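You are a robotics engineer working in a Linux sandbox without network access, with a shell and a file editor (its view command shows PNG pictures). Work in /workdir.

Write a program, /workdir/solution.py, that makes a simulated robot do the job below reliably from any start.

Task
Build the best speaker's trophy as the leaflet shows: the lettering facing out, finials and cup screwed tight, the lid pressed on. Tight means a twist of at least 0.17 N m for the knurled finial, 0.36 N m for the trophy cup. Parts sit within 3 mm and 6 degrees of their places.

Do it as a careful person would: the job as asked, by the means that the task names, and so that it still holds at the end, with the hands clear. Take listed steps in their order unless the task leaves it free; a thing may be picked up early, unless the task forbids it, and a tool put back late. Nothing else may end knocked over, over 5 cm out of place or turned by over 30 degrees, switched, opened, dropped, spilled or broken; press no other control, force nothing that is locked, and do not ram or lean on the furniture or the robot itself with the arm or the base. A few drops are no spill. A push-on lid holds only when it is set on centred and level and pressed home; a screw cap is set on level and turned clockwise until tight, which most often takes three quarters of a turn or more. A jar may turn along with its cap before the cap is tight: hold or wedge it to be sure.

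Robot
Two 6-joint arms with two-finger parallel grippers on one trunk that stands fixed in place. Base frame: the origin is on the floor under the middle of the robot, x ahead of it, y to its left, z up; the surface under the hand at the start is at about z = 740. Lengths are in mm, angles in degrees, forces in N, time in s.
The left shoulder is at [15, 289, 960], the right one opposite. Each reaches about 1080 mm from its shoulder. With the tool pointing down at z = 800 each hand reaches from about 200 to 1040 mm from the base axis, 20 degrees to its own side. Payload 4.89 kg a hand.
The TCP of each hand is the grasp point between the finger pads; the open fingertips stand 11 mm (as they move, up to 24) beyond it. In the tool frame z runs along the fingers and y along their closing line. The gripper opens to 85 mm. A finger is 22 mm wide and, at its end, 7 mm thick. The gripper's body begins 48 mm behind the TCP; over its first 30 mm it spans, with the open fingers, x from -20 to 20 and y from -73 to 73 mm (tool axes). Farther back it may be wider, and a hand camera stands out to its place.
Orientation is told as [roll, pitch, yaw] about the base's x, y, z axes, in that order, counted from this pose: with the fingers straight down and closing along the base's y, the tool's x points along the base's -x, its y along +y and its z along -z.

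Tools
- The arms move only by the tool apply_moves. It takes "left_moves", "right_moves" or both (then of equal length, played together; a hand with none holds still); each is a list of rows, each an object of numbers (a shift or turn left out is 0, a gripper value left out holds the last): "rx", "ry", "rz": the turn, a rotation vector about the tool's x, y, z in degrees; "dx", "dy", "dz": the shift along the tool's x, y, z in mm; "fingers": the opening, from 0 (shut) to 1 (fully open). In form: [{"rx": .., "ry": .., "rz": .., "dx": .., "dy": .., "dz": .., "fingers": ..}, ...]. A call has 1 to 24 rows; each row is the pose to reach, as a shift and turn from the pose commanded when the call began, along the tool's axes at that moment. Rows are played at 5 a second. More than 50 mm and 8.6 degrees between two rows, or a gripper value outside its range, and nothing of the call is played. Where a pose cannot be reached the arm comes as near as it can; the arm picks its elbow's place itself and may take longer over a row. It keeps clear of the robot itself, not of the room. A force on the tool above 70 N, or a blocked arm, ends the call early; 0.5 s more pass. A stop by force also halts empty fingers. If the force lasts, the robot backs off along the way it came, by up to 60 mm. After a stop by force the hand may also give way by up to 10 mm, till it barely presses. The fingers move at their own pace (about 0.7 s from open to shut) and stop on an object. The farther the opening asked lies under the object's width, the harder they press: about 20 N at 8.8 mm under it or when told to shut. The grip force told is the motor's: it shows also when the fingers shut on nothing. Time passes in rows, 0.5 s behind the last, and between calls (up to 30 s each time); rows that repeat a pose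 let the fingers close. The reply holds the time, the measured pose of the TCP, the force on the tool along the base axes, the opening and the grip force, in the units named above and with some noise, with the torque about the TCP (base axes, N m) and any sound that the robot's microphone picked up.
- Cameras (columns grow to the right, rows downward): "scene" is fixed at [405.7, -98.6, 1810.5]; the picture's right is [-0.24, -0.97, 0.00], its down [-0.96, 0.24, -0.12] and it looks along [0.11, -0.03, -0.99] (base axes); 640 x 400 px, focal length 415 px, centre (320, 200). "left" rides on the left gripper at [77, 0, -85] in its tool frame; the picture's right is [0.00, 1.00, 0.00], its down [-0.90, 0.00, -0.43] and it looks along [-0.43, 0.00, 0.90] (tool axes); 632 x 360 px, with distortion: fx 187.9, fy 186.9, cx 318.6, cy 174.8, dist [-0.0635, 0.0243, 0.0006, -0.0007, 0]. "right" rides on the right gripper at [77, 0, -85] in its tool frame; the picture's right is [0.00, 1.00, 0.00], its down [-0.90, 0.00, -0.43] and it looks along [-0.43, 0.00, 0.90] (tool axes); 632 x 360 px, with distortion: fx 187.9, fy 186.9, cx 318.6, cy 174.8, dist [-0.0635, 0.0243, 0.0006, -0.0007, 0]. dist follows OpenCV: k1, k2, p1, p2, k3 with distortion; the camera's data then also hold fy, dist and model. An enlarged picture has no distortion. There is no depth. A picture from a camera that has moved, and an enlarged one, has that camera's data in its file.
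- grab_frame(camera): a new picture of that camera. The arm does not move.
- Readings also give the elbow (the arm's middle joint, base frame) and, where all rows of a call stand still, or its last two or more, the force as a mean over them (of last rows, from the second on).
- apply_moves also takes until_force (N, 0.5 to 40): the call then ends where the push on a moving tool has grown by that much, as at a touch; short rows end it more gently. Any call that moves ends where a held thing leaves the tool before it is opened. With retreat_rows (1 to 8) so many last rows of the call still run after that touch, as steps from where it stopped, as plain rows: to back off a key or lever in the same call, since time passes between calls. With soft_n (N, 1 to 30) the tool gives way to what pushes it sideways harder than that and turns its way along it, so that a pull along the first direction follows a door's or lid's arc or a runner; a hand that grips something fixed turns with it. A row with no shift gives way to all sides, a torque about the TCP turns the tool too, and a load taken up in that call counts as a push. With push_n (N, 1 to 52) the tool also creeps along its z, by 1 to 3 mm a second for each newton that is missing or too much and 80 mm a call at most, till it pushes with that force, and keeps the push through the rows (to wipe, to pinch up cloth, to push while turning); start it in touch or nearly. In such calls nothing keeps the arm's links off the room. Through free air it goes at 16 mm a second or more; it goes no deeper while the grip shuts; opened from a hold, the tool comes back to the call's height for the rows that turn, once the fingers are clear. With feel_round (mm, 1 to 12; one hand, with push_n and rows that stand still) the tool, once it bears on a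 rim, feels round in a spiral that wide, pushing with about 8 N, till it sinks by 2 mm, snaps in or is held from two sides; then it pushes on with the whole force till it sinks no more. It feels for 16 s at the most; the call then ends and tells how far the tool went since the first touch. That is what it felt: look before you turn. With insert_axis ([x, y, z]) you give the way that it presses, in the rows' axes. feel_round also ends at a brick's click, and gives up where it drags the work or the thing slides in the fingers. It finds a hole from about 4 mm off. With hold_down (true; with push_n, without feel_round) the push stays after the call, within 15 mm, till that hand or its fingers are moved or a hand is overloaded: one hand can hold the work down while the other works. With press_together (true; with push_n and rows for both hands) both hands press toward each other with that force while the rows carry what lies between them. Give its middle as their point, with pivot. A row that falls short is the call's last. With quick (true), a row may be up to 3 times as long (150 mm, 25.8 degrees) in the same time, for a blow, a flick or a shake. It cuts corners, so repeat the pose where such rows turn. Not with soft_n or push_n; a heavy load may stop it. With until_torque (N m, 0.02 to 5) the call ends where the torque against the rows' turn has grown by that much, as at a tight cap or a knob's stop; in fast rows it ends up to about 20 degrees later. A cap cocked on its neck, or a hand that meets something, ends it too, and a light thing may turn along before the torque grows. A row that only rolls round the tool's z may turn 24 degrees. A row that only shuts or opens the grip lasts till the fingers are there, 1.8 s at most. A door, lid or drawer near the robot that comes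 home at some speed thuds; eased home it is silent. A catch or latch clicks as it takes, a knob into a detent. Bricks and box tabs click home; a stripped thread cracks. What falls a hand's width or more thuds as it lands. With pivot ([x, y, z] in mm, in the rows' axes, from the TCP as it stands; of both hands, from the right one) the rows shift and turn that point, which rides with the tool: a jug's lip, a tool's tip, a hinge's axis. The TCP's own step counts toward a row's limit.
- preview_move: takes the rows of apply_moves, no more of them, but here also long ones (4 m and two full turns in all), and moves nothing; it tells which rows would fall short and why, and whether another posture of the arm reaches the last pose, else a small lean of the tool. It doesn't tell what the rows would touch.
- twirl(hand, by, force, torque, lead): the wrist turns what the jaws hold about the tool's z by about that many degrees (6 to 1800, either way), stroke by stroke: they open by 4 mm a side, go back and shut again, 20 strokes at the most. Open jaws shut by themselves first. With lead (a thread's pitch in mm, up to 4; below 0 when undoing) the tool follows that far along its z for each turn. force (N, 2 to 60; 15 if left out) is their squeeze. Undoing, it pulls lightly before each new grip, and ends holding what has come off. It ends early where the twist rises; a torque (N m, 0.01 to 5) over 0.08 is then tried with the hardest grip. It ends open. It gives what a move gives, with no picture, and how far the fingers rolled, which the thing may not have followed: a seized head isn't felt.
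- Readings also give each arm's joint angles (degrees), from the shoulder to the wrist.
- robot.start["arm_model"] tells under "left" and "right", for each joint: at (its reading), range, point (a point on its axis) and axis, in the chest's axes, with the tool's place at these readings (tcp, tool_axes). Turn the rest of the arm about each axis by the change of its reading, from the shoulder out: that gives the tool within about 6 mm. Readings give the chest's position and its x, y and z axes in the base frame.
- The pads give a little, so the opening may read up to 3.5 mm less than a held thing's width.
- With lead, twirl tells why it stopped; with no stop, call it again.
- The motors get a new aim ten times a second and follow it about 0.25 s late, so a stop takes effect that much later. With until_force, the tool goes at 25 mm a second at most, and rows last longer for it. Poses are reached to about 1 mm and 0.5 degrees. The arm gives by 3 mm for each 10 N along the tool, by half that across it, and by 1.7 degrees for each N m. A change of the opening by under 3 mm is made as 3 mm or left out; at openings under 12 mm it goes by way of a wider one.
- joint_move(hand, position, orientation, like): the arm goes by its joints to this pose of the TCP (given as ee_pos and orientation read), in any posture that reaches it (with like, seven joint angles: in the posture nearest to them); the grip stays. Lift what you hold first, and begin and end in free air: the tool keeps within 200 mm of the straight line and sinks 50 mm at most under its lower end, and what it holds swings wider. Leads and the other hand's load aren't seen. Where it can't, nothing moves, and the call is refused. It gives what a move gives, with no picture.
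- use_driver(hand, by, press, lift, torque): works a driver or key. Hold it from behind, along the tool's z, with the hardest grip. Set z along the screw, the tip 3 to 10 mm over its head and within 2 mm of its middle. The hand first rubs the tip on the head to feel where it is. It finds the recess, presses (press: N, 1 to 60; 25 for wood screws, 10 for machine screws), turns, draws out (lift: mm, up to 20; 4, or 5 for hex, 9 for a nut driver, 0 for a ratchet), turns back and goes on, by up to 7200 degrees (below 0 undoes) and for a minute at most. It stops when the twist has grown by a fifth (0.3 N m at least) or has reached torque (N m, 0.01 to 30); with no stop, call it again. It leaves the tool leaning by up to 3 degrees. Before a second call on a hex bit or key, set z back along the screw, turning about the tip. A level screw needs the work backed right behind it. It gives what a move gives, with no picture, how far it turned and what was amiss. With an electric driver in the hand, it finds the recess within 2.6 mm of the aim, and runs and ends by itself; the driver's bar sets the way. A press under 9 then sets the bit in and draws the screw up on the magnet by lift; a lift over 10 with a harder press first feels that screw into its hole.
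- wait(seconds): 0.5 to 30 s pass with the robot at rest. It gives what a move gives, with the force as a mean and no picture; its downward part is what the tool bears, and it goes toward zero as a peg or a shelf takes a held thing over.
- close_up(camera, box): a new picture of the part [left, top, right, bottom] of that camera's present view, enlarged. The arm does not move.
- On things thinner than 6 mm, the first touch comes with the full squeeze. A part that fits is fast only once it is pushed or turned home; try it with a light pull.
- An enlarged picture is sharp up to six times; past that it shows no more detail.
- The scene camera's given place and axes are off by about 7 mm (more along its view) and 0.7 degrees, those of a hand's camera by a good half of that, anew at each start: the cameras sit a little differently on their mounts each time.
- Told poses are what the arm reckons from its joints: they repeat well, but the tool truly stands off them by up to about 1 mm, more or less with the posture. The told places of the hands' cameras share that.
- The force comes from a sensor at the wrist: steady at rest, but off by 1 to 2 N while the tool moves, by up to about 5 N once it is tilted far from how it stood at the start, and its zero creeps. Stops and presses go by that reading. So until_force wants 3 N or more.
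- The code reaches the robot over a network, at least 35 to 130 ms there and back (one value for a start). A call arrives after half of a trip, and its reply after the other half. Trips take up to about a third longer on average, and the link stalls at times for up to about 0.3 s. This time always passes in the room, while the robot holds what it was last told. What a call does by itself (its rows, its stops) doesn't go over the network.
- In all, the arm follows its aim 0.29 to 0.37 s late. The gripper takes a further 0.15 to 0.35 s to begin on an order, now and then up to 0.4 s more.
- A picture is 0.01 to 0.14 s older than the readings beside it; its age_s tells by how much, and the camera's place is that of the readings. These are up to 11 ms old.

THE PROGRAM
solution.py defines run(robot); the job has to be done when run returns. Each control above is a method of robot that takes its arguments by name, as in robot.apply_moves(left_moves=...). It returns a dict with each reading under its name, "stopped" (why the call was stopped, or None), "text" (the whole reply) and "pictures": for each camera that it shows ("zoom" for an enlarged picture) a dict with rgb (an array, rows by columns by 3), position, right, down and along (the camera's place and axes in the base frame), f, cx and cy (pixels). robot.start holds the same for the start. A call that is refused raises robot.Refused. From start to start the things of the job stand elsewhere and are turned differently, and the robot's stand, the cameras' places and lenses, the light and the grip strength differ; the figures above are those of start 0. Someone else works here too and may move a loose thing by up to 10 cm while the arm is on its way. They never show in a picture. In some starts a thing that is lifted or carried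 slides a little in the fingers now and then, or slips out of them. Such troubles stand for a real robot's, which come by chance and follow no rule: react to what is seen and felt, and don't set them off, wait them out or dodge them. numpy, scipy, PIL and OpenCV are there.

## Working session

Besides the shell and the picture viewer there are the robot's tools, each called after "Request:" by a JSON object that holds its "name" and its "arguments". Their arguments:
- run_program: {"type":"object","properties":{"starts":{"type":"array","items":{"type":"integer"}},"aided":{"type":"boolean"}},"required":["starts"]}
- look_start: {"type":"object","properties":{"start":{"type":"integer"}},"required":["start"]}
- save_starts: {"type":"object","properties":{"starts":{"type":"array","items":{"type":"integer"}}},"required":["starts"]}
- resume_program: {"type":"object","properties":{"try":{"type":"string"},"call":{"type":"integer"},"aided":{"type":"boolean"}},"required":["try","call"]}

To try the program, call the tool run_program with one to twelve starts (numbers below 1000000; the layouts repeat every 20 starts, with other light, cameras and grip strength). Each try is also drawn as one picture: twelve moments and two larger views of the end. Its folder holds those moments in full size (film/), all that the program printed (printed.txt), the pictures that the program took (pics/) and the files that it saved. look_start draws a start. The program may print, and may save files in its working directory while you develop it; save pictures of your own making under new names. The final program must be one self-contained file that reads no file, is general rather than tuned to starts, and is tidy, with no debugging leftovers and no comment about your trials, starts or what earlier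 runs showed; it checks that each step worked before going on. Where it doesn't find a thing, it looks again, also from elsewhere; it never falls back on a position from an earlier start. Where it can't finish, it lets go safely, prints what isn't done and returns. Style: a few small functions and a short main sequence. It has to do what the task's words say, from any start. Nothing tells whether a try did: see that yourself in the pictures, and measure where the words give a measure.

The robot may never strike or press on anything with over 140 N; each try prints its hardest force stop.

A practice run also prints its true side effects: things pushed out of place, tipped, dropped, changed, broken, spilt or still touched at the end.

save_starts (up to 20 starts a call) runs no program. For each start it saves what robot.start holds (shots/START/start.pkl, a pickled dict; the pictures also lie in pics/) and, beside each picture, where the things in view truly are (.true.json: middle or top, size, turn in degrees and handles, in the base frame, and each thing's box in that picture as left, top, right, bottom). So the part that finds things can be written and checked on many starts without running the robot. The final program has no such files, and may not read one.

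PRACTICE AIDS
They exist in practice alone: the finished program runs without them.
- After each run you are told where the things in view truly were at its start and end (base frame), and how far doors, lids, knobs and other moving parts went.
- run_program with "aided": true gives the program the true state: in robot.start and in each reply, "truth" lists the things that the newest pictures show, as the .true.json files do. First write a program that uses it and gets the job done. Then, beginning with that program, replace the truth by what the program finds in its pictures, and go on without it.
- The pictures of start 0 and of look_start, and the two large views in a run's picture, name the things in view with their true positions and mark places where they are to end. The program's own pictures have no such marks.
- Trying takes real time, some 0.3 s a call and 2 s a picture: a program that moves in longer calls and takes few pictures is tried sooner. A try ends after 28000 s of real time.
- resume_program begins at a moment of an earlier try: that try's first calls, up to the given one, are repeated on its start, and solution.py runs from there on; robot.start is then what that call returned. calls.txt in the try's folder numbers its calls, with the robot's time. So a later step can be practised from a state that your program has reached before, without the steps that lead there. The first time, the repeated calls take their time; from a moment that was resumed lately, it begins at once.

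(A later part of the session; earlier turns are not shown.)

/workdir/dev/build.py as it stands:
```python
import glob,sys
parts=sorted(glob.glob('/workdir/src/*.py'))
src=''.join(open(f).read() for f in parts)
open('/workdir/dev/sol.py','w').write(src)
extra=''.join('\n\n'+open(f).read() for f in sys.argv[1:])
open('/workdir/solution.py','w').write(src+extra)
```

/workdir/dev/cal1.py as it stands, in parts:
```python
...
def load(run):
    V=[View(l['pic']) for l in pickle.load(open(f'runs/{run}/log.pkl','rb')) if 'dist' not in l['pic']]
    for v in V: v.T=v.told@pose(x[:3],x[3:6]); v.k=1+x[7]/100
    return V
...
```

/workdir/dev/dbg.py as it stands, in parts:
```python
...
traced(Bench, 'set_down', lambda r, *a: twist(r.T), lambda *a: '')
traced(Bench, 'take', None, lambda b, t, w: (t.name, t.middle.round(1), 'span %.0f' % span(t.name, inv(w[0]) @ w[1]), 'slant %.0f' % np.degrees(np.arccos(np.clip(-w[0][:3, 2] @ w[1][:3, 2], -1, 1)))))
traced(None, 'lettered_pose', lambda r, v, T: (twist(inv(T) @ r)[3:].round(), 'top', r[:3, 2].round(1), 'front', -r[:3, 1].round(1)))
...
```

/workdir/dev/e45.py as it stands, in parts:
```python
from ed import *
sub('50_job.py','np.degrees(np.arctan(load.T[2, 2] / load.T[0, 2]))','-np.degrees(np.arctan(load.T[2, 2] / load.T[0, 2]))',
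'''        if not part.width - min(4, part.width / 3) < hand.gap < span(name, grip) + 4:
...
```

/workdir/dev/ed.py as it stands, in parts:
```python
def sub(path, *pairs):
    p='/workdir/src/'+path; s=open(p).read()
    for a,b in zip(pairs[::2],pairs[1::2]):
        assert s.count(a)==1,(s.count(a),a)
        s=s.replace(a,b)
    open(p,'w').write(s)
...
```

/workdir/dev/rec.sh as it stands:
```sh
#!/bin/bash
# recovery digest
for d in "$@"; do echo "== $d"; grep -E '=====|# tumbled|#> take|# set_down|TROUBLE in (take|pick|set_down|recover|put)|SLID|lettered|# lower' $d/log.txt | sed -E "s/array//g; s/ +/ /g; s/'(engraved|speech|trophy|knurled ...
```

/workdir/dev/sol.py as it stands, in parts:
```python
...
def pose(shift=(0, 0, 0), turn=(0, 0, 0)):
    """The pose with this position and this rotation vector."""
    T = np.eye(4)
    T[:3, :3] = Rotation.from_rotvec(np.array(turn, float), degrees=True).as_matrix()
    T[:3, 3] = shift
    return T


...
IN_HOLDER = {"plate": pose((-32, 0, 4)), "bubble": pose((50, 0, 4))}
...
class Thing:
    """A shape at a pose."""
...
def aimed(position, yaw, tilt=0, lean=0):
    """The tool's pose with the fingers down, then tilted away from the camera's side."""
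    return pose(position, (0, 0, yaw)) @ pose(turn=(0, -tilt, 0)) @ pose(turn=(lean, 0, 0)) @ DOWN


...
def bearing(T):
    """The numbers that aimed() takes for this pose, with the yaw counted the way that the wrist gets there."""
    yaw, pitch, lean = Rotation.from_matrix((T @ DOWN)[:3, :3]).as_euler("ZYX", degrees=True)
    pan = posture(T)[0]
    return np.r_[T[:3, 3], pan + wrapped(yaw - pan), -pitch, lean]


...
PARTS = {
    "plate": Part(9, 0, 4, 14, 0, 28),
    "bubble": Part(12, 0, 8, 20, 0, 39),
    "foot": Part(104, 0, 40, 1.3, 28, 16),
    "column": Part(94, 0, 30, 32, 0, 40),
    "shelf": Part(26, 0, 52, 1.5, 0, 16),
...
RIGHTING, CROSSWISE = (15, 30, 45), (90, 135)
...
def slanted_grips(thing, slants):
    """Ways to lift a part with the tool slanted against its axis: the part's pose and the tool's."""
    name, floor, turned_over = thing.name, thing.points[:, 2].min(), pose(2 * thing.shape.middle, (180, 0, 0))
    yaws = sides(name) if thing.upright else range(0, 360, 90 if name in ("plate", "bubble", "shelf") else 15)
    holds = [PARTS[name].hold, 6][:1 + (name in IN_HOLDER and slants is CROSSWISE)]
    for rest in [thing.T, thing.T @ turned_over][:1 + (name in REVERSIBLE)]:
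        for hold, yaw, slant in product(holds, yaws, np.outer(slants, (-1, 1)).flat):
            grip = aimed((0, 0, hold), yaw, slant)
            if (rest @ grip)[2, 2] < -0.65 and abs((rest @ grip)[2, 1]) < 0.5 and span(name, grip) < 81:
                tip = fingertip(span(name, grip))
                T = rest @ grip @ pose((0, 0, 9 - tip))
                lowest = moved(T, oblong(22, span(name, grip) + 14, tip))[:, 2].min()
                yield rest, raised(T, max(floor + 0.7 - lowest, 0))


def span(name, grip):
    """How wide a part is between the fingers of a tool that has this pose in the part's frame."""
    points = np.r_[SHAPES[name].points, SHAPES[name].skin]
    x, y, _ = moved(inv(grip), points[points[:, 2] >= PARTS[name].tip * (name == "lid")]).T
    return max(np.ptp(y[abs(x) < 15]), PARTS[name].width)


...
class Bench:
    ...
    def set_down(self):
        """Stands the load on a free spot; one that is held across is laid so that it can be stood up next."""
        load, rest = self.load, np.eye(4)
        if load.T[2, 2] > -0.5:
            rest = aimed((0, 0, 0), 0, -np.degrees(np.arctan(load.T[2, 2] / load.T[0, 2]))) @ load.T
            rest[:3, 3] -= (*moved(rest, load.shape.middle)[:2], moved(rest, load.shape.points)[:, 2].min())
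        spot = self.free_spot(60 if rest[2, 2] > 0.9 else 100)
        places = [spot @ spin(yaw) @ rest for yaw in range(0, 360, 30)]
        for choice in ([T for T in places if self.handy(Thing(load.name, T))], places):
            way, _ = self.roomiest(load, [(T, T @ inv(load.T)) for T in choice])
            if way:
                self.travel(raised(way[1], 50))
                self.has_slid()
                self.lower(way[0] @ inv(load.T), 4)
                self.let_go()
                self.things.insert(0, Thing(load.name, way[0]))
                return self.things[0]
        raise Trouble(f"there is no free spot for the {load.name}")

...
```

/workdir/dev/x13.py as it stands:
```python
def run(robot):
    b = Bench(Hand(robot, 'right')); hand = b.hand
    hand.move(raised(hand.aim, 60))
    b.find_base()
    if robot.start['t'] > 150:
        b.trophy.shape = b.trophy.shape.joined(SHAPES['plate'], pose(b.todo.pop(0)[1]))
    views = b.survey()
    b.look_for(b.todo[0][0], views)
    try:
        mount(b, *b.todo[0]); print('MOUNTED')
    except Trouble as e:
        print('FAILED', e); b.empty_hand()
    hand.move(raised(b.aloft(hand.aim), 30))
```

View /workdir/tmp/m.png

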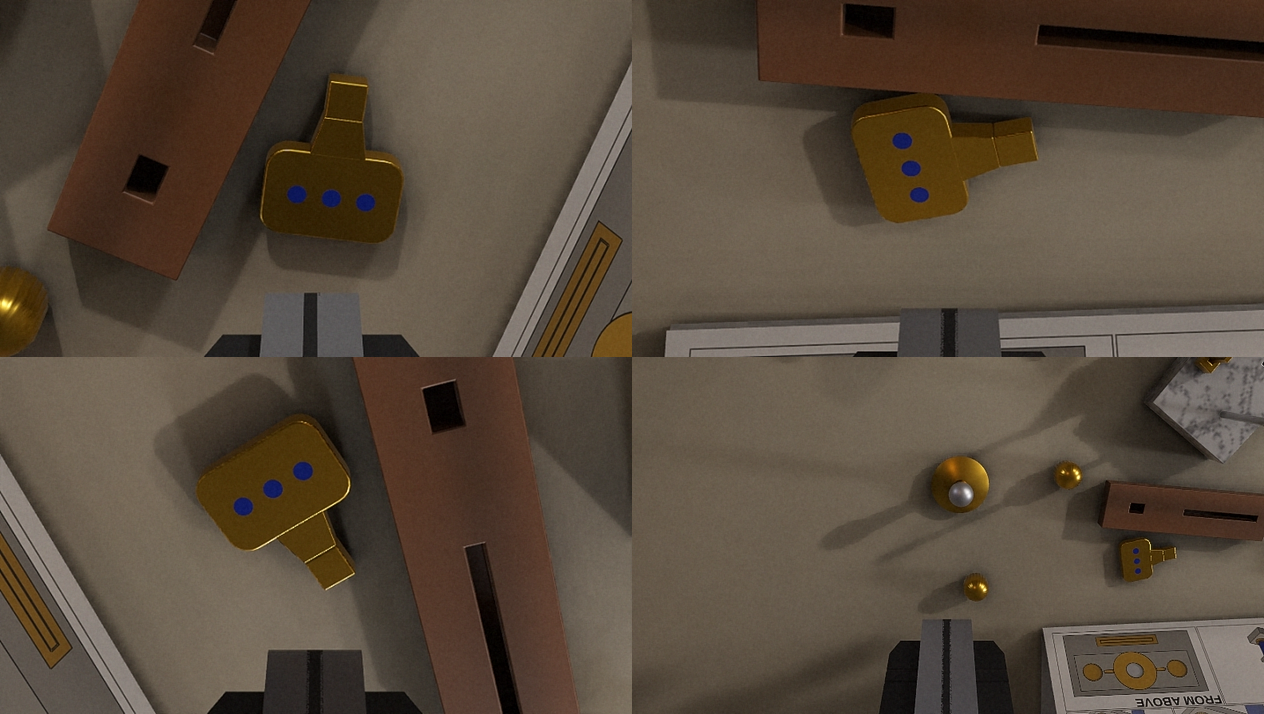

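```bash
cd /workdir/dev; export OMP_NUM_THREADS=1; python - <<'E'
from ed import *
sub('50_job.py','''    holds = [PARTS[name].hold, 6][:1 + (name in IN_HOLDER and slants is CROSSWISE)]
''','''    holds = [pose((0, 0, PARTS[name].hold))]
    if name in IN_HOLDER and slants is CROSSWISE:
        holds += [pose((0, 0, 6))] + [pose(thing.shape.middle + (x, 0, 0), (0, 90, 0)) for x in (-8, 8)]
''','''            grip = aimed((0, 0, hold), yaw, slant)
''','''            grip = hold @ aimed((0, 0, 0), yaw, slant)
''','''            rest = aimed((0, 0, 0), 0, -np.degrees(np.arctan(load.T[2, 2] / load.T[0, 2]))) @ load.T
''','''            x, _, z = load.T[:3, 0 if abs(load.T[1, 2]) > 0.5 else 2]
            rest = aimed((0, 0, 0), 0, -np.degrees(np.arctan(z / x))) @ load.T
''')
E
cat ../src/*.py > sol.py; python - <<'E'
from sol import *
np.set_printoptions(precision=2,suppress=True)
for n in ('plate','bubble'):
  for T0 in (pose((500,0,744),(90,0,0)),pose((500,0,740))):
    th=Thing(n,T0)
    for r,T in slanted_grips(th,CROSSWISE):
        L=inv(T)@r
        rest=np.eye(4)
        if L[2,2]>-0.5:
            x,_,z=L[:3,0 if abs(L[1,2])>.5 else 2]
            rest=aimed((0,0,0),0,-np.degrees(np.arctan(z/x)))@L
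        if bearing(T)[3]>=-1 and bearing(T)[3]<170: print(n,th.upright,'span %.0f'%span(n,inv(r)@T),bearing(T).round(0),'rest z-row',rest[2,:3], 'tool', bearing(rest@inv(L))[4:].round())
E
cd ..; python dev/build.py dev/dbg.py dev/x13.py
```

```text
plate False span 70 [500. -28. 759.  90.  -0.   0.] rest z-row [0. 1. 0.] tool [-0.  0.]
plate False span 70 [500. -23. 762.  90. -45.   0.] rest z-row [0. 1. 0.] tool [-45.   0.]
plate False span 70 [500.  -6. 759.  90.  -0.   0.] rest z-row [0. 1. 0.] tool [-0.  0.]
plate False span 70 [500.  -1. 762.  90. -45.   0.] rest z-row [0. 1. 0.] tool [-45.   0.]
plate False span 34 [492. -17. 766.  -0.  -0.  -0.] rest z-row [ 0.  1. -0.] tool [-0.  0.]
plate False span 34 [482. -17. 767.   0.  45.  -0.] rest z-row [ 0.  1. -0.] tool [45. -0.]
plate False span 34 [508. -17. 766.  -0.  -0.  -0.] rest z-row [ 0.  1. -0.] tool [-0.  0.]
plate False span 34 [498. -17. 767.   0.  45.  -0.] rest z-row [ 0.  1. -0.] tool [45. -0.]
plate True span 4 [492.   0. 773.   0.  -0.   0.] rest z-row [0. 0. 1.] tool [-0.  0.]
plate True span 4 [481.   0. 768.   0.  45.   0.] rest z-row [0. 0. 1.] tool [45.  0.]
plate True span 4 [508.   0. 773.  -0.  -0.   0.] rest z-row [0. 0. 1.] tool [-0.  0.]
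plate True span 4 [497.   0. 768.  -0.  45.   0.] rest z-row [0. 0. 1.] tool [45.  0.]
bubble False span 44 [500. -39. 763.  90.  -0.   0.] rest z-row [0. 1. 0.] tool [-0.  0.]
bubble False span 44 [500. -30. 764.  90. -45.   0.] rest z-row [0. 1. 0.] tool [-45.   0.]
bubble False span 16 [500.  -6. 765.  90.  -0.   0.] rest z-row [0. 1. 0.] tool [-0.  0.]
bubble False span 44 [500.   3. 764.  90. -45.   0.] rest z-row [0. 1. 0.] tool [-45.   0.]
bubble False span 54 [492. -27. 761.  -0.  -0.  -0.] rest z-row [ 0.  1. -0.] tool [-0.  0.]
bubble False span 54 [484. -27. 763.   0.  45.  -0.] rest z-row [ 0.  1. -0.] tool [45. -0.]
bubble False span 54 [508. -27. 761.  -0.  -0.  -0.] rest z-row [ 0.  1. -0.] tool [-0.  0.]
bubble False span 54 [500. -27. 763.   0.  45.  -0.] rest z-row [ 0.  1. -0.] tool [45. -0.]
bubble True span 8 [492.   0. 783.   0.  -0.   0.] rest z-row [0. 0. 1.] tool [-0.  0.]
bubble True span 8 [481.   0. 778.   0.  45.   0.] rest z-row [0. 0. 1.] tool [45.  0.]
bubble True span 8 [508.   0. 783.  -0.  -0.   0.] rest z-row [0. 0. 1.] tool [-0.  0.]
bubble True span 8 [497.   0. 778.  -0.  45.   0.] rest z-row [0. 0. 1.] tool [45.  0.]
```

Request:
{"name": "resume_program", "arguments": {"try": "027_start134", "call": 135, "aided": true}}

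```text
start 134: the program ran to its end; ended at 574 s after 127 calls; force stops 0; side effects: none; picture: runs/030_start134/film.png
truly, at the start (base frame, mm): trophy base middle [499.0, -75.0, 806.0], turned -37.0 degrees; engraved plate middle [646.0, -77.0, 761.0], turned -95.0 degrees; speech bubble middle [638.0, -159.0, 771.0], turned -95.0 degrees; column foot middle [564.0, 66.0, 745.0], turned 17.0 degrees; trophy column middle [601.0, 207.0, 774.0], turned 149.0 degrees; column foot middle [421.0, 144.0, 745.0], turned -131.0 degrees; trophy column middle [348.0, -3.0, 774.0], turned 95.0 degrees; marble shelf middle [691.0, 92.0, 762.0], turned 89.0 degrees; short riser middle [468.0, -217.0, 751.0], turned 164.0 degrees; knurled finial middle [723.0, -311.0, 753.0], turned -123.0 degrees; knurled finial middle [607.0, -226.0, 753.0], turned -73.0 degrees; trophy cup middle [424.0, -343.0, 769.0], turned -60.0 degrees; trophy lid middle [617.0, -328.0, 769.0], turned 2.0 degrees; plate holder middle [643.0, -109.0, 748.0], turned -95.0 degrees; leaflet middle [858.0, -24.0, 873.0], turned -87.0 degrees
truly, at the end (base frame, mm): trophy base middle [499.0, -75.0, 806.0], turned -37.0 degrees; engraved plate middle [479.0, -101.0, 788.0], turned -37.0 degrees; speech bubble middle [506.0, -65.0, 783.0], turned 143.0 degrees; column foot middle [564.0, 66.0, 745.0], turned 17.0 degrees; trophy column middle [601.0, 207.0, 774.0], turned 149.0 degrees; column foot middle [421.0, 144.0, 745.0], turned -131.0 degrees; trophy column middle [348.0, -3.0, 774.0], turned 95.0 degrees; marble shelf middle [691.0, 92.0, 762.0], turned 89.0 degrees; short riser middle [468.0, -217.0, 751.0], turned 164.0 degrees; knurled finial middle [723.0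, -311.0, 753.0], turned -123.0 degrees; knurled finial middle [607.0, -226.0, 753.0], turned -73.0 degrees; trophy cup middle [424.0, -343.0, 769.0], turned -60.0 degrees; trophy lid middle [617.0, -328.0, 769.0], turned 2.0 degrees; plate holder middle [643.0, -109.0, 748.0], turned -95.0 degrees; leaflet middle [858.0, -24.0, 873.0], turned -87.0 degrees
MOUNTED
```

Request:
{"name": "resume_program", "arguments": {"try": "027_start136", "call": 118, "aided": true}}

```text
start 136: the program ran to its end; ended at 527 s after 119 calls; force stops 0; side effects: none; picture: runs/031_start136/film.png
truly, at the start (base frame, mm): trophy base middle [593.0, -85.0, 806.0], turned -91.0 degrees; engraved plate middle [689.0, -32.0, 761.0], turned -92.0 degrees; speech bubble middle [686.0, -114.0, 771.0], turned -92.0 degrees; column foot middle [445.0, 127.0, 745.0], turned -107.0 degrees; trophy column middle [384.0, 39.0, 774.0], turned 53.0 degrees; column foot middle [504.0, 57.0, 745.0], turned -69.0 degrees; trophy column middle [633.0, 82.0, 774.0], turned 176.0 degrees; marble shelf middle [744.0, 128.0, 762.0], turned 166.0 degrees; short riser middle [569.0, -345.0, 751.0], turned 117.0 degrees; knurled finial middle [621.0, -290.0, 753.0], turned -156.0 degrees; knurled finial middle [363.0, -129.0, 753.0], turned -43.0 degrees; trophy cup middle [418.0, -45.0, 769.0], turned 52.0 degrees; trophy lid middle [578.0, -223.0, 769.0], turned -90.0 degrees; leaflet middle [845.0, -164.0, 873.0], turned -95.0 degrees; plate holder middle [688.0, -64.0, 748.0], turned -92.0 degrees
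truly, at the end (base frame, mm): trophy base middle [593.0, -85.0, 806.0], turned -91.0 degrees; engraved plate middle [560.0, -84.0, 788.0], turned -90.0 degrees; speech bubble middle [605.0, -85.0, 783.0], turned 90.0 degrees; column foot middle [445.0, 127.0, 745.0], turned -107.0 degrees; trophy column middle [384.0, 39.0, 774.0], turned 53.0 degrees; column foot middle [504.0, 57.0, 745.0], turned -69.0 degrees; trophy column middle [633.0, 82.0, 774.0], turned 176.0 degrees; marble shelf middle [744.0, 128.0, 762.0], turned 166.0 degrees; short riser middle [569.0, -345.0, 751.0], turned 117.0 degrees; knurled finial middle [621.0, -290.0, 753.0], turned -156.0 degrees; knurled finial middle [363.0, -129.0, 753.0], turned -43.0 degrees; trophy cup middle [418.0, -45.0, 769.0], turned 52.0 degrees; trophy lid middle [578.0, -223.0, 769.0], turned -90.0 degrees; plate holder middle [688.0, -64.0, 748.0], turned -90.0 degrees; leaflet middle [845.0, -164.0, 873.0], turned -95.0 degrees
MOUNTED
```

Request:
{"name": "resume_program", "arguments": {"try": "027_start133", "call": 191, "aided": true}}

```text
start 133: the program ran to its end; ended at 717 s after 129 calls; force stops 0; side effects: none; picture: runs/032_start133/film.png
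truly, at the start (base frame, mm): trophy base middle [562.0, -127.0, 806.0], turned 90.0 degrees; engraved plate middle [697.0, -82.0, 761.0], turned -86.0 degrees; speech bubble middle [703.0, -163.0, 771.0], turned -86.0 degrees; column foot middle [521.0, -262.0, 745.0], turned -93.0 degrees; trophy column middle [415.0, -114.0, 774.0], turned 161.0 degrees; column foot middle [543.0, 98.0, 745.0], turned -151.0 degrees; trophy column middle [498.0, 200.0, 774.0], turned 148.0 degrees; marble shelf middle [702.0, 97.0, 762.0], turned -106.0 degrees; short riser middle [504.0, -373.0, 751.0], turned -135.0 degrees; knurled finial middle [470.0, -274.0, 753.0], turned 176.0 degrees; knurled finial middle [473.0, -89.0, 753.0], turned -73.0 degrees; trophy cup middle [597.0, -393.0, 769.0], turned -159.0 degrees; trophy lid middle [667.0, -300.0, 769.0], turned 155.0 degrees; plate holder middle [699.0, -113.0, 748.0], turned -86.0 degrees; leaflet middle [871.0, -110.0, 873.0], turned -93.0 degrees
truly, at the end (base frame, mm): trophy base middle [562.0, -127.0, 806.0], turned 90.0 degrees; engraved plate middle [595.0, -126.0, 788.0], turned 91.0 degrees; speech bubble middle [550.0, -127.0, 783.0], turned 91.0 degrees; column foot middle [521.0, -262.0, 745.0], turned -93.0 degrees; trophy column middle [415.0, -114.0, 774.0], turned 161.0 degrees; column foot middle [543.0, 98.0, 745.0], turned -151.0 degrees; trophy column middle [498.0, 200.0, 774.0], turned 148.0 degrees; marble shelf middle [702.0, 97.0, 762.0], turned -106.0 degrees; short riser middle [504.0, -373.0, 751.0], turned -135.0 degrees; knurled finial middle [470.0, -274.0, 753.0], turned 176.0 degrees; knurled finial middle [473.0, -89.0, 753.0], turned -73.0 degrees; trophy cup middle [597.0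, -393.0, 769.0], turned -159.0 degrees; trophy lid middle [667.0, -300.0, 769.0], turned 155.0 degrees; plate holder middle [700.0, -113.0, 748.0], turned -85.0 degrees; leaflet middle [871.0, -110.0, 873.0], turned -93.0 degrees
MOUNTED
```

```bash
cd /workdir; for r in 030_start134 031_start136 032_start133; do W=130 dev/rec.sh runs/$r; done; sed -i "s/^TESTS = .*/TESTS = ['foot', 'column', 'shelf', 'finial', 'riser', 'lid']/" dev/x12.py; python dev/build.py dev/dbg.py dev/x12.py; df -h /workdir | tail -1
```

```text
== runs/030_start134
tumbled 13 bubble -0.65 [640.8 -60.7 771.8] tilt 152 []
tumbled 16 bubble 0.85 [ 692.7 -137.1 744.3] tilt 90 [('bubble', [693, -137, 744], 90)]
===== bubble (0, 12, 16)
take ('bubble', ([ 692.8, -137.6, 744.3]), 'span 54', 'slant 90')
lower -0.3
set_down [ 306.5 -146.62 744.35 87.75 23.51 23.51]
tumbled 23 bubble 0.83 [ 319.2 -169.9 744.3] tilt 90 [('bubble', [319, -170, 744], 90)]
take ('bubble', ([ 319.4, -170.5, 744.3]), 'span 44', 'slant 45')
lower 0.1
set_down [ 320. -170. 740.35 0. 0. 60. ]
tumbled 30 bubble 0.77 [ 320.2 -169.7 767.3] tilt 0 [('bubble', [320, -170, 767], 0)]
take ('bubble', ([ 321. , -170. , 767.3]), 'span 8', 'slant 0')
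lower -0.5
== runs/031_start136
tumbled 13 bubble 0.88 [738.9 -3.4 748.3] tilt 83 [('bubble', [738, -3, 748], 83)]
===== bubble (0, 12, 16)
take ('bubble', ([738.7, -3.5, 748.3]), 'span 44', 'slant 90')
19 SLID bubble 0.28 d [ 0.1 -0. -2.1] yaw 56.2 rot 1.5
lower 0.8
set_down [ 383. -290. 743.79 69.28 69.28 69.28]
tumbled 20 bubble 0.85 [ 410. -291.8 743.8] tilt 90 [('bubble', [410, -292, 744], 90)]
take ('bubble', ([ 410. , -291.7, 743.8]), 'span 44', 'slant 45')
lower -0.7
set_down [ 440. -290. 739.79 0. 0. 60. ]
tumbled 27 bubble 0.76 [ 440. -288.9 766.8] tilt 0 [('bubble', [440, -289, 767], 0)]
take ('bubble', ([ 440.4, -289.1, 766.8]), 'span 8', 'slant 0')
lower -0.2
== runs/032_start133
tumbled 13 bubble 0.33 [ 796.8 -219.5 791.1] tilt 93 []
tumbled 16 bubble 0.85 [ 745.1 -141.8 743.6] tilt 90 [('bubble', [745, -144, 744], 90)]
===== bubble (0, 12, 16)
take ('bubble', ([ 745.5, -141.5, 743.6]), 'span 54', 'slant 90')
lower -0.2
set_down [393.5 46.62 743.59 -87.75 -23.51 23.51]
tumbled 23 bubble 0.84 [379.2 70.3 743.6] tilt 90 [('bubble', [380, 69, 744], 90)]
take ('bubble', ([379.9, 70.6, 743.6]), 'span 44', 'slant 45')
lower 0.1
set_down [380. 100. 739.59 0. 0. -30. ]
tumbled 30 bubble 0.75 [379.9 101.4 766.6] tilt 0 [('bubble', [381, 100, 767], 1)]
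take ('bubble', ([380.5, 102.5, 766.6]), 'span 8', 'slant 0')
lower -0.5
/dev/vda        252G  2.8G   79G   4% /
```

Request:
{"name": "run_program", "arguments": {"starts": [142,143,144,145,146,147,148], "aided": true}}

```text
start 142: the program ran to its end; ended at 1477 s after 673 calls; force stops 0; side effects: none; picture: runs/033_start142/film.png
truly, at the start (base frame, mm): trophy base middle [457.0, -81.0, 806.0], turned -3.0 degrees; engraved plate middle [647.0, -78.0, 761.0], turned -87.0 degrees; speech bubble middle [651.0, -160.0, 771.0], turned -87.0 degrees; column foot middle [434.0, -173.0, 745.0], turned -15.0 degrees; trophy column middle [337.0, 60.0, 774.0], turned -169.0 degrees; column foot middle [582.0, -236.0, 745.0], turned 8.0 degrees; trophy column middle [502.0, 22.0, 774.0], turned 163.0 degrees; marble shelf middle [653.0, 44.0, 762.0], turned 11.0 degrees; short riser middle [468.0, -270.0, 751.0], turned 169.0 degrees; knurled finial middle [641.0, -236.0, 753.0], turned 133.0 degrees; knurled finial middle [354.0, -227.0, 753.0], turned -177.0 degrees; trophy cup middle [569.0, -318.0, 769.0], turned -159.0 degrees; trophy lid middle [612.0, -418.0, 769.0], turned -135.0 degrees; plate holder middle [648.0, -110.0, 748.0], turned -87.0 degrees; leaflet middle [863.0, -83.0, 873.0], turned -95.0 degrees
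truly, at the end (base frame, mm): 
Trouble with the foot: forced drop.
REGRIPPED foot
Trouble with the column: forced drop.
REGRIPPED column
Trouble with the shelf: forced drop.
Trouble with the shelf: the arm did not get through: None.
Trouble with the shelf: the arm did not get through: None.
REGRIPPED shelf
Trouble with the finial: forced drop.
Trouble with the finial: the part slipped out of the fingers.
REGRIPPED finial
Trouble with the riser: forced drop.
Trouble with the riser: the arm did not get through: stopped in row 17 (right hand): the held thing left the tool; the commanded pose is now the measured one.
REGRIPPED riser
Trouble with the lid: forced drop.
REGRIPPED lid

start 143: the program ran to its end; ended at 1233 s after 548 calls; force stops 0; side effects: none; picture: runs/033_start143/film.png
truly, at the start (base frame, mm): trophy base middle [569.0, -177.0, 806.0], turned 85.0 degrees; engraved plate middle [689.0, -124.0, 761.0], turned -93.0 degrees; speech bubble middle [684.0, -206.0, 771.0], turned -93.0 degrees; column foot middle [626.0, 180.0, 745.0], turned 143.0 degrees; trophy column middle [698.0, -25.0, 774.0], turned -24.0 degrees; column foot middle [529.0, 56.0, 745.0], turned 108.0 degrees; trophy column middle [636.0, 85.0, 774.0], turned -48.0 degrees; marble shelf middle [351.0, -18.0, 762.0], turned -98.0 degrees; short riser middle [466.0, -240.0, 751.0], turned -1.0 degrees; knurled finial middle [404.0, -307.0, 753.0], turned -61.0 degrees; knurled finial middle [431.0, 42.0, 753.0], turned 101.0 degrees; trophy cup middle [618.0, -331.0, 769.0], turned 162.0 degrees; trophy lid middle [334.0, -269.0, 769.0], turned -82.0 degrees; leaflet middle [872.0, -107.0, 873.0], turned -90.0 degrees; plate holder middle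 [687.0, -156.0, 748.0], turned -93.0 degrees
truly, at the end (base frame, mm): trophy base middle [569.0, -177.0, 806.0], turned 85.0 degrees; engraved plate middle [689.0, -124.0, 761.0], turned -93.0 degrees; speech bubble middle [684.0, -206.0, 771.0], turned -93.0 degrees; column foot middle [530.0, 160.0, 745.0], turned 52.0 degrees; trophy column middle [500.0, -440.0, 774.0], turned -103.0 degrees; column foot middle [535.0, 21.0, 745.0], turned 99.0 degrees; trophy column middle [636.0, 85.0, 774.0], turned -48.0 degrees; marble shelf middle [320.0, 160.0, 762.0], turned 60.0 degrees; short riser middle [409.0, -200.0, 751.0], turned 50.0 degrees; knurled finial middle [404.0, -307.0, 753.0], turned -61.0 degrees; knurled finial middle [379.0, -110.0, 753.0], turned 97.0 degrees; trophy cup middle [618.0, -331.0, 769.0], turned 162.0 degrees; trophy lid middle [379.0, 10.0, 769.0], turned -85.0 degrees; plate holder middle [687.0, -156.0, 748.0], turned -93.0 degrees
Trouble with the foot: forced drop.
Trouble with the foot: the arm did not get through: None.
REGRIPPED foot
Trouble with the column: forced drop.
REGRIPPED column
Trouble with the shelf: the shelf is not where it was.
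Trouble with the shelf: forced drop.
REGRIPPED shelf
Trouble with the finial: forced drop.
REGRIPPED finial
Trouble with the riser: forced drop.
REGRIPPED riser
Trouble with the lid: row 1 steps farther than a row can; nothing moved.
REGRIPPED lid

start 144: the program ran to its end; ended at 981 s after 457 calls; force stops 0; side effects: none; picture: runs/033_start144/film.png
truly, at the start (base frame, mm): trophy base middle [494.0, -102.0, 806.0], turned -163.0 degrees; engraved plate middle [681.0, -35.0, 761.0], turned -92.0 degrees; speech bubble middle [678.0, -117.0, 771.0], turned -92.0 degrees; column foot middle [611.0, 17.0, 745.0], turned -173.0 degrees; trophy column middle [514.0, 92.0, 774.0], turned 107.0 degrees; column foot middle [491.0, 156.0, 745.0], turned 59.0 degrees; trophy column middle [383.0, 54.0, 774.0], turned 79.0 degrees; marble shelf middle [636.0, 91.0, 762.0], turned 0.0 degrees; short riser middle [538.0, -218.0, 751.0], turned 24.0 degrees; knurled finial middle [445.0, -325.0, 753.0], turned -105.0 degrees; knurled finial middle [568.0, -331.0, 753.0], turned -174.0 degrees; trophy cup middle [743.0, -404.0, 769.0], turned -177.0 degrees; trophy lid middle [655.0, -261.0, 769.0], turned -72.0 degrees; plate holder middle [679.0, -67.0, 748.0], turned -92.0 degrees; leaflet middle [855.0, -42.0, 873.0], turned -87.0 degrees
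truly, at the end (base frame, mm): 
Trouble with the foot: forced drop.
REGRIPPED foot
Trouble with the column: forced drop.
REGRIPPED column
Trouble with the shelf: forced drop.
REGRIPPED shelf
Trouble with the finial: forced drop.
REGRIPPED finial
Trouble with the riser: forced drop.
REGRIPPED riser
Trouble with the lid: forced drop.
REGRIPPED lid

start 145: the program ran to its end; ended at 1147 s after 524 calls; force stops 0; side effects: none; picture: runs/033_start145/film.png
truly, at the start (base frame, mm): trophy base middle [515.0, -180.0, 806.0], turned -162.0 degrees; engraved plate middle [685.0, -214.0, 761.0], turned -74.0 degrees; speech bubble middle [708.0, -293.0, 771.0], turned -74.0 degrees; column foot middle [470.0, -340.0, 745.0], turned -85.0 degrees; trophy column middle [413.0, -37.0, 774.0], turned 27.0 degrees; column foot middle [637.0, 21.0, 745.0], turned 82.0 degrees; trophy column middle [441.0, 74.0, 774.0], turned -83.0 degrees; marble shelf middle [708.0, -35.0, 762.0], turned -89.0 degrees; short riser middle [414.0, -421.0, 751.0], turned -31.0 degrees; knurled finial middle [618.0, -289.0, 753.0], turned 5.0 degrees; knurled finial middle [328.0, -388.0, 753.0], turned 155.0 degrees; trophy cup middle [556.0, -427.0, 769.0], turned 126.0 degrees; trophy lid middle [665.0, -473.0, 769.0], turned 50.0 degrees; plate holder middle [694.0, -245.0, 748.0], turned -74.0 degrees; leaflet middle [878.0, -184.0, 873.0], turned -92.0 degrees
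truly, at the end (base frame, mm): 
Trouble with the foot: forced drop.
REGRIPPED foot
Trouble with the column: forced drop.
Trouble with the column: the arm did not get through: stopped in row 4 (right hand): the held thing left the tool; the commanded pose is now the measured one.
REGRIPPED column
Trouble with the shelf: forced drop.
REGRIPPED shelf
Trouble with the finial: forced drop.
REGRIPPED finial
Trouble with the riser: forced drop.
REGRIPPED riser
Trouble with the lid: forced drop.
REGRIPPED lid

start 146: the program ran to its end; ended at 1313 s after 606 calls; force stops 0; side effects: none; picture: runs/033_start146/film.png
truly, at the start (base frame, mm): trophy base middle [558.0, -92.0, 806.0], turned -89.0 degrees; engraved plate middle [679.0, -116.0, 761.0], turned -84.0 degrees; speech bubble middle [688.0, -197.0, 771.0], turned -84.0 degrees; column foot middle [446.0, -285.0, 745.0], turned 122.0 degrees; trophy column middle [589.0, -237.0, 774.0], turned 125.0 degrees; column foot middle [472.0, 177.0, 745.0], turned -123.0 degrees; trophy column middle [593.0, 77.0, 774.0], turned 179.0 degrees; marble shelf middle [725.0, 199.0, 762.0], turned -161.0 degrees; short riser middle [528.0, 34.0, 751.0], turned 3.0 degrees; knurled finial middle [309.0, -227.0, 753.0], turned 125.0 degrees; knurled finial middle [522.0, -380.0, 753.0], turned -108.0 degrees; trophy cup middle [617.0, -348.0, 769.0], turned -179.0 degrees; trophy lid middle [422.0, -149.0, 769.0], turned 104.0 degrees; plate holder middle [682.0, -148.0, 748.0], turned -84.0 degrees; leaflet middle [829.0, -161.0, 873.0], turned -89.0 degrees
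truly, at the end (base frame, mm): trophy base middle [558.0, -92.0, 806.0], turned -89.0 degrees; engraved plate middle [679.0, -116.0, 761.0], turned -84.0 degrees; speech bubble middle [688.0, -197.0, 771.0], turned -84.0 degrees; column foot middle [446.0, -285.0, 745.0], turned 122.0 degrees; trophy column middle [380.0, -20.0, 774.0], turned 148.0 degrees; column foot middle [470.0, 160.0, 745.0], turned -171.0 degrees; trophy column middle [593.0, 77.0, 774.0], turned 179.0 degrees; marble shelf middle [320.0, 160.0, 762.0], turned -150.0 degrees; short riser middle [440.0, 69.0, 751.0], turned -8.0 degrees; knurled finial middle [320.0, -170.0, 753.0], turned -47.0 degrees; knurled finial middle [525.0, -434.0, 753.0], turned 150.0 degrees; trophy cup middle [617.0, -348.0, 769.0], turned -179.0 degrees; trophy lid middle [410.0, -140.0, 769.0], turned 156.0 degrees; plate holder middle [682.0, -148.0, 748.0], turned -84.0 degrees; leaflet middle [829.0, -161.0, 873.0], turned -89.0 degrees
Trouble with the foot: forced drop.
REGRIPPED foot
Trouble with the column: forced drop.
REGRIPPED column
Trouble with the shelf: forced drop.
REGRIPPED shelf
Trouble with the finial: forced drop.
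Trouble with the finial: the part slipped out of the fingers.
Trouble with the finial: the arm did not get through: stopped in row 4 (right hand): the held thing left the tool; the commanded pose is now the measured one.
REGRIPPED finial
Trouble with the riser: forced drop.
REGRIPPED riser
Trouble with the lid: forced drop.
REGRIPPED lid

start 147: the program ran to its end; ended at 970 s after 461 calls; force stops 0; side effects: none; picture: runs/033_start147/film.png
truly, at the start (base frame, mm): trophy base middle [594.0, -109.0, 806.0], turned -87.0 degrees; engraved plate middle [705.0, -102.0, 761.0], turned -79.0 degrees; speech bubble middle [720.0, -183.0, 771.0], turned -79.0 degrees; column foot middle [412.0, -6.0, 745.0], turned -149.0 degrees; trophy column middle [409.0, -305.0, 774.0], turned -72.0 degrees; column foot middle [355.0, 101.0, 745.0], turned 19.0 degrees; trophy column middle [337.0, 22.0, 774.0], turned 80.0 degrees; marble shelf middle [582.0, 146.0, 762.0], turned -149.0 degrees; short riser middle [462.0, -181.0, 751.0], turned -17.0 degrees; knurled finial middle [733.0, -361.0, 753.0], turned -26.0 degrees; knurled finial middle [458.0, -417.0, 753.0], turned -173.0 degrees; trophy cup middle [562.0, -271.0, 769.0], turned -142.0 degrees; trophy lid middle [676.0, -270.0, 769.0], turned -87.0 degrees; plate holder middle [710.0, -134.0, 748.0], turned -79.0 degrees; leaflet middle [873.0, -85.0, 873.0], turned -87.0 degrees
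truly, at the end (base frame, mm): trophy base middle [594.0, -109.0, 806.0], turned -87.0 degrees; engraved plate middle [705.0, -102.0, 761.0], turned -79.0 degrees; speech bubble middle [720.0, -183.0, 771.0], turned -79.0 degrees; column foot middle [412.0, -6.0, 745.0], turned -149.0 degrees; trophy column middle [409.0, -291.0, 774.0], turned -73.0 degrees; column foot middle [349.0, 160.0, 745.0], turned -4.0 degrees; trophy column middle [337.0, 22.0, 774.0], turned 80.0 degrees; marble shelf middle [560.0, 130.0, 762.0], turned -120.0 degrees; short riser middle [440.0, -170.0, 751.0], turned 45.0 degrees; knurled finial middle [650.0, -380.0, 753.0], turned -25.0 degrees; knurled finial middle [626.0, -571.0, 753.0], turned 167.0 degrees; trophy cup middle [562.0, -271.0, 769.0], turned -142.0 degrees; trophy lid middle [530.0, -410.0, 769.0], turned -105.0 degrees; plate holder middle [710.0, -134.0, 748.0], turned -79.0 degrees
Trouble with the foot: forced drop.
REGRIPPED foot
Trouble with the column: forced drop.
REGRIPPED column
Trouble with the shelf: forced drop.
Trouble with the shelf: the arm did not get through: None.
Trouble with the shelf: the arm did not get through: None.
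Trouble with the shelf: the arm did not get through: None.
REGRIPPED shelf
Trouble with the finial: forced drop.
REGRIPPED finial
Trouble with the riser: forced drop.
REGRIPPED riser
Trouble with the lid: forced drop.
REGRIPPED lid

start 148: the program ran to its end; ended at 2080 s after 903 calls; force stops 0; side effects: none; picture: runs/033_start148/film.png
truly, at the start (base frame, mm): trophy base middle [551.0, -167.0, 806.0], turned 86.0 degrees; engraved plate middle [698.0, -126.0, 761.0], turned -100.0 degrees; speech bubble middle [683.0, -206.0, 771.0], turned -100.0 degrees; column foot middle [389.0, -66.0, 745.0], turned -150.0 degrees; trophy column middle [402.0, 25.0, 774.0], turned 8.0 degrees; column foot middle [486.0, 6.0, 745.0], turned 164.0 degrees; trophy column middle [456.0, -234.0, 774.0], turned 136.0 degrees; marble shelf middle [651.0, 78.0, 762.0], turned -121.0 degrees; short riser middle [515.0, -381.0, 751.0], turned -143.0 degrees; knurled finial middle [459.0, -121.0, 753.0], turned -87.0 degrees; knurled finial middle [544.0, -304.0, 753.0], turned -1.0 degrees; trophy cup middle [686.0, -385.0, 769.0], turned 90.0 degrees; trophy lid middle [387.0, -366.0, 769.0], turned 128.0 degrees; plate holder middle [692.0, -157.0, 748.0], turned -100.0 degrees; leaflet middle [861.0, -130.0, 873.0], turned -90.0 degrees
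truly, at the end (base frame, mm): 
Trouble with the foot: forced drop.
Trouble with the foot: the fingers missed the foot.
REGRIPPED foot
Trouble with the column: forced drop.
REGRIPPED column
Trouble with the shelf: forced drop.
Trouble with the shelf: the arm did not get through: stopped in row 5 (right hand): the held thing left the tool; the commanded pose is now the measured one.
REGRIPPED shelf
Trouble with the finial: forced drop.
REGRIPPED finial
Trouble with the riser: forced drop.
REGRIPPED riser
Trouble with the lid: forced drop.
Trouble with the lid: the lid cannot be gripped where it is.
Trouble with the lid: the lid cannot be gripped where it is.
Trouble with the lid: the arm did not get through: stopped in row 12 (right hand): the held thing left the tool; the commanded pose is now the measured one.
REGRIPPED lid
```

```bash
cd /workdir; grep -c 'leant' runs/033*/log.txt; for s in 142 143 147; do echo == $s; grep -B4 -E 'did not get through: None|steps farther' runs/033_start$s/log.txt | cut -c1-220 | head -24; done
```

```text
runs/033_start142/log.txt:0
runs/033_start143/log.txt:0
runs/033_start144/log.txt:0
runs/033_start145/log.txt:0
runs/033_start146/log.txt:0
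runs/033_start147/log.txt:0
runs/033_start148/log.txt:0
== 142
t470.2 fumbl 704.1 67.4 871.4 7.8 -11.6 -26.3 g60.7/0 F -0.4 1.1 0.4 Q -0.10 -0.04 0.06 j26 
t472.2 open_ 704.0 67.4 871.5 7.8 -11.6 -26.3 g0.0/28 F -0.3 1.1 0.4 Q -0.09 -0.01 0.04 j26 
t473.3 let_g 702.6 66.3 895.9 7.9 -11.5 -26.2 g0.0/29 F -0.1 1.1 -0.2 Q -0.13 0.03 0.02 j26 
t474.3 trave 701.6 65.1 906.3 8.0 -11.4 -25.7 g0.0/28 F 0.1 0.8 0.0 Q -0.07 0.05 0.01 j26 
  # TROUBLE in survey the arm did not get through: None
t475.4 let_g 699.7 63.9 922.3 8.0 -10.9 -25.8 g0.0/29 F 0.0 0.8 0.0 Q -0.09 0.04 0.02 j26 
t476.4 trave 699.4 62.5 931.1 8.1 -10.7 -25.7 g0.0/28 F 0.0 0.9 -0.2 Q -0.11 0.04 0.00 j26 
  # TROUBLE in survey the arm did not get through: None
== 143
  # roomiest room 2.0 [ 556. -230.  795.   10.  -28.    0.]
  #> set_down 
  # roomiest room 15.0 [533. 162. 767.  30. -28.  -0.]
t217.3 trave 586.7 173.7 937.2 84.5 -28.1 -0.5 g39.6/21 F 0.2 0.3 -0.1 Q -0.02 0.01 0.04 j-37 
  # TROUBLE in set_down the arm did not get through: None
== 147
t442.0 fumbl 594.9 165.4 831.9 27.9 -23.9 -17.0 g59.6/0 F 0.7 0.3 -1.5 Q -0.13 0.12 -0.02 j12 
t443.9 open_ 594.9 165.0 831.8 27.9 -23.9 -17.1 g0.0/19 F 0.4 0.1 -1.3 Q -0.09 0.07 -0.02 j12 
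t444.9 let_g 593.7 163.5 848.2 27.9 -23.8 -17.0 g0.0/20 F 0.2 0.2 -1.8 Q -0.15 0.08 0.00 j12 
t445.8 trave 592.1 162.0 868.6 28.0 -23.3 -16.8 g0.0/20 F 0.5 -0.2 -1.0 Q -0.06 0.09 -0.03 j12 
  # TROUBLE in survey the arm did not get through: None
t446.9 let_g 591.1 160.6 884.3 28.1 -23.1 -16.7 g0.0/19 F 0.7 1.2 -1.6 Q -0.26 0.14 -0.01 j12 
t447.7 trave 590.1 159.8 893.5 28.1 -22.9 -16.7 g0.0/20 F 0.4 0.7 -1.2 Q -0.18 0.08 0.00 j12 
  # TROUBLE in survey the arm did not get through: None
t448.8 let_g 588.5 157.9 910.5 28.2 -22.5 -16.5 g0.0/20 F 0.3 0.1 -1.4 Q -0.11 0.07 -0.01 j12 
t449.7 trave 587.4 157.1 919.4 28.3 -22.3 -16.4 g0.0/20 F 0.7 0.7 -1.1 Q -0.17 0.12 -0.02 j12 
  # TROUBLE in survey the arm did not get through: None
```

```bash
cd /workdir; W=125 dev/rec.sh runs/033_start148 runs/033_start142 | grep -vE '^lower -?[01]|set_down'
```

```text
== runs/033_start148
===== foot (-55, 12, 28)
take ('foot', ([388.8, -66.5, 744.7]), 'span 40', 'slant 28')
tumbled 27 foot 0.85 [375. -47. 744.7] tilt 0 [('foot', [375, -47, 745], 0)]
tumbled 30 foot 0.87 [485.4 5.7 744.7] tilt 0 [('foot', [486, 6, 745], 0)]
take ('foot', ([485.4, 5.7, 744.7]), 'span 40', 'slant 28')
 !! take the fingers missed the foot
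tumbled 40 foot 0.84 [375. -47. 744.7] tilt 0 [('foot', [375, -47, 745], 0)]
tumbled 43 foot 0.86 [485.1 73.9 744.7] tilt 0 [('foot', [485, 74, 745], 0)]
take ('foot', ([485.1, 73.9, 744.7]), 'span 40', 'slant 28')
===== column (-55, 12, 38)
take ('column', ([ 456.1, -234.1, 773.7]), 'span 30', 'slant 0')
tumbled 63 column 0.88 [401.5 24.4 773.7] tilt 0 [('column', [402, 25, 774], 0)]
tumbled 66 column 0.92 [ 362.6 -242.6 754.7] tilt 90 [('column', [363, -242, 755], 90)]
take ('column', ([ 362.6, -242.6, 754.7]), 'span 30', 'slant 90')
tumbled 72 column 0.88 [ 350.8 -199.9 754.7] tilt 90 [('column', [351, -200, 754], 90)]
take ('column', ([ 350.8, -199.9, 754.7]), 'span 30', 'slant 45')
tumbled 78 column 0.91 [ 350.2 -202. 773.7] tilt 0 [('column', [351, -202, 774], 180)]
take ('column', ([ 350.2, -202. , 773.7]), 'span 30', 'slant 0')
===== shelf (0, 12, 106)
take ('shelf', ([650.9, 78.2, 762.2]), 'span 52', 'slant 0')
tumbled 98 shelf 0.82 [666. 71.2 762.2] tilt 0 []
take ('shelf', ([666. , 71.2, 762.2]), 'span 52', 'slant 0')
tumbled 115 shelf 0.82 [664.7 71.2 762.2] tilt 0 []
take ('shelf', ([664.7, 71.2, 762.2]), 'span 52', 'slant 0')
===== finial (-55, 12, 118)
take ('finial', ([ 544.4, -305.1, 752.7]), 'span 25', 'slant 0')
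tumbled 135 finial 0.79 [ 552.7 -397. 752.7] tilt 0 []
tumbled 138 finial 0.79 [ 458.7 -121.5 752.7] tilt 0 []
take ('finial', ([ 458.7, -121.5, 752.7]), 'span 25', 'slant 0')
143 SLID finial 0.78 d [ 0.3 -0. -3.3] yaw -0 rot 0.3
===== riser (0, 12, 118)
take ('riser', ([ 515.3, -381.3, 750.7]), 'span 34', 'slant 0')
tumbled 158 riser 0.76 [ 560.9 -331.3 750.7] tilt 0 []
take ('riser', ([ 560.9, -331.3, 750.7]), 'span 34', 'slant 0')
===== lid (0, 12, 191.5)
take ('lid', ([ 387.4, -366.7, 768.7]), 'span 22', 'slant 0')
tumbled 178 lid 0.80 [ 419.7 -182.4 757.1] tilt 113 []
take ('lid', ([ 419.7, -182.4, 757.1]), 'span 22', 'slant 135')
tumbled 184 lid 0.78 [ 417.5 -323.5 756.8] tilt 112 []
take ('lid', ([ 417.5, -323.5, 756.8]), 'span 22', 'slant 90')
lower -9
tumbled 190 lid 0.77 [ 418.6 -312.9 757. ] tilt 112 []
take ('lid', ([ 418.6, -312.9, 757. ]), 'span 22', 'slant 135')
tumbled 196 lid 0.79 [ 417.6 -318.3 757.4] tilt 113 []
take ('lid', ([ 417.6, -318.3, 757.4]), 'span 22', 'slant 90')
lower -9.6
tumbled 202 lid 0.79 [ 417.6 -319.8 757.1] tilt 113 []
take ('lid', ([ 417.6, -319.8, 757.1]), 'span 22', 'slant 135')
tumbled 208 lid 0.74 [ 419.8 -318.2 757.7] tilt 113 []
 !! pick the lid cannot be gripped where it is
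tumbled 217 lid 0.80 [ 420. -318. 756.8] tilt 113 []
take ('lid', ([ 420. , -318. , 756.8]), 'span 22', 'slant 90')
222 SLID lid 0.82 d [-2.5 -0. -1.2] yaw 0 rot 2.7
lower -8.3
tumbled 223 lid 0.79 [ 419.8 -320.1 757.4] tilt 113 []
take ('lid', ([ 419.8, -320.1, 757.4]), 'span 22', 'slant 135')
tumbled 229 lid 0.77 [ 417.1 -326.9 757.2] tilt 112 []
take ('lid', ([ 417.1, -326.9, 757.2]), 'span 22', 'slant 90')
lower -8.7
tumbled 235 lid 0.75 [ 418.3 -317.5 757.3] tilt 113 []
take ('lid', ([ 418.3, -317.5, 757.3]), 'span 22', 'slant 90')
lower -8.5
tumbled 241 lid 0.79 [ 419.8 -310.9 756.5] tilt 113 []
take ('lid', ([ 419.8, -310.9, 756.5]), 'span 22', 'slant 90')
lower -8.8
tumbled 247 lid 0.75 [ 418.4 -318.2 757. ] tilt 113 []
 !! pick the lid cannot be gripped where it is
tumbled 256 lid 0.79 [ 418.4 -318.3 757. ] tilt 113 []
take ('lid', ([ 418.4, -318.3, 757. ]), 'span 22', 'slant 135')
261 SLID lid 0.85 d [-2.1 0. 1.6] yaw -0 rot 6
tumbled 262 lid 0.75 [ 421.4 -310. 757. ] tilt 113 []
take ('lid', ([ 421.4, -310. , 757. ]), 'span 22', 'slant 135')
tumbled 273 lid 0.81 [ 376.3 -319.4 768.7] tilt 0 []
take ('lid', ([ 376.3, -319.4, 768.7]), 'span 22', 'slant 0')
== runs/033_start142
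===== foot (-55, 12, 28)
take ('foot', ([ 435. , -172.9, 745. ]), 'span 40', 'slant 28')
tumbled 27 foot 0.89 [ 437.6 -182.5 745. ] tilt 0 [('foot', [437, -183, 745], 0)]
tumbled 30 foot 0.86 [ 582.4 -236. 745.1] tilt 0 [('foot', [582, -236, 745], 0)]
take ('foot', ([ 437.6, -182.5, 745. ]), 'span 40', 'slant 28')
===== column (-55, 12, 38)
take ('column', ([502.8, 22. , 774. ]), 'span 30', 'slant 0')
tumbled 50 column 0.89 [336.8 59.7 774. ] tilt 0 [('column', [337, 60, 774], 0)]
tumbled 53 column 0.95 [457.2 40.8 755.1] tilt 90 [('column', [457, 41, 755], 90)]
take ('column', ([457.2, 40.8, 755.1]), 'span 30', 'slant 45')
tumbled 59 column 0.95 [471. 71.6 774.1] tilt 0 [('column', [471, 72, 774], 180)]
take ('column', ([471. , 71.6, 774.1]), 'span 30', 'slant 0')
===== shelf (0, 12, 106)
take ('shelf', ([653. , 44.4, 762.5]), 'span 52', 'slant 0')
tumbled 79 shelf 0.86 [662.8 34.6 762.5] tilt 0 []
take ('shelf', ([662.8, 34.6, 762.5]), 'span 52', 'slant 0')
===== finial (-55, 12, 118)
take ('finial', ([ 354.8, -226.7, 753. ]), 'span 25', 'slant 0')
tumbled 99 finial 0.78 [ 641.3 -235.9 753. ] tilt 0 []
tumbled 102 finial 0.98 [ 331.4 -226.9 752.5] tilt 90 []
take ('finial', ([ 331.4, -226.9, 752.5]), 'span 25', 'slant 90')
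tumbled 108 finial 0.96 [ 380.8 -227.5 752.5] tilt 90 []
take ('finial', ([ 380.8, -227.5, 752.5]), 'span 25', 'slant 45')
tumbled 119 finial 0.78 [ 641.3 -235.9 753. ] tilt 0 []
tumbled 122 finial 0.89 [ 318.8 -231.5 752.5] tilt 90 []
take ('finial', ([ 318.8, -231.5, 752.5]), 'span 25', 'slant 45')
127 SLID finial 0.72 d [10.1 -0. 7.8] yaw -0 rot 0.8
lower 5
tumbled 128 finial 0.82 [ 396.2 -234.7 752.5] tilt 90 []
take ('finial', ([ 396.2, -234.7, 752.5]), 'span 25', 'slant 45')
tumbled 134 finial 0.75 [ 380.3 -230.9 753. ] tilt 0 []
take ('finial', ([ 380.3, -230.9, 753. ]), 'span 25', 'slant 0')
===== riser (0, 12, 118)
take ('riser', ([ 468.6, -269.6, 751. ]), 'span 34', 'slant 0')
tumbled 154 riser 0.73 [ 521.6 -264. 751. ] tilt 0 []
take ('riser', ([ 521.6, -264. , 751. ]), 'span 34', 'slant 0')
tumbled 171 riser 0.87 [ 418.2 -171. 757. ] tilt 90 []
take ('riser', ([ 418.2, -171. , 757. ]), 'span 34', 'slant 90')
tumbled 177 riser 0.84 [ 470. -230.8 757. ] tilt 90 []
take ('riser', ([ 470. , -230.8, 757. ]), 'span 34', 'slant 45')
tumbled 183 riser 0.72 [ 470. -230.4 751. ] tilt 0 []
take ('riser', ([ 470. , -230.4, 751. ]), 'span 34', 'slant 0')
===== lid (0, 12, 191.5)
take ('lid', ([ 613.1, -417.7, 769. ]), 'span 22', 'slant 0')
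tumbled 203 lid 0.81 [ 603.1 -434.7 769. ] tilt 0 []
take ('lid', ([ 603.1, -434.7, 769. ]), 'span 22', 'slant 0')
```

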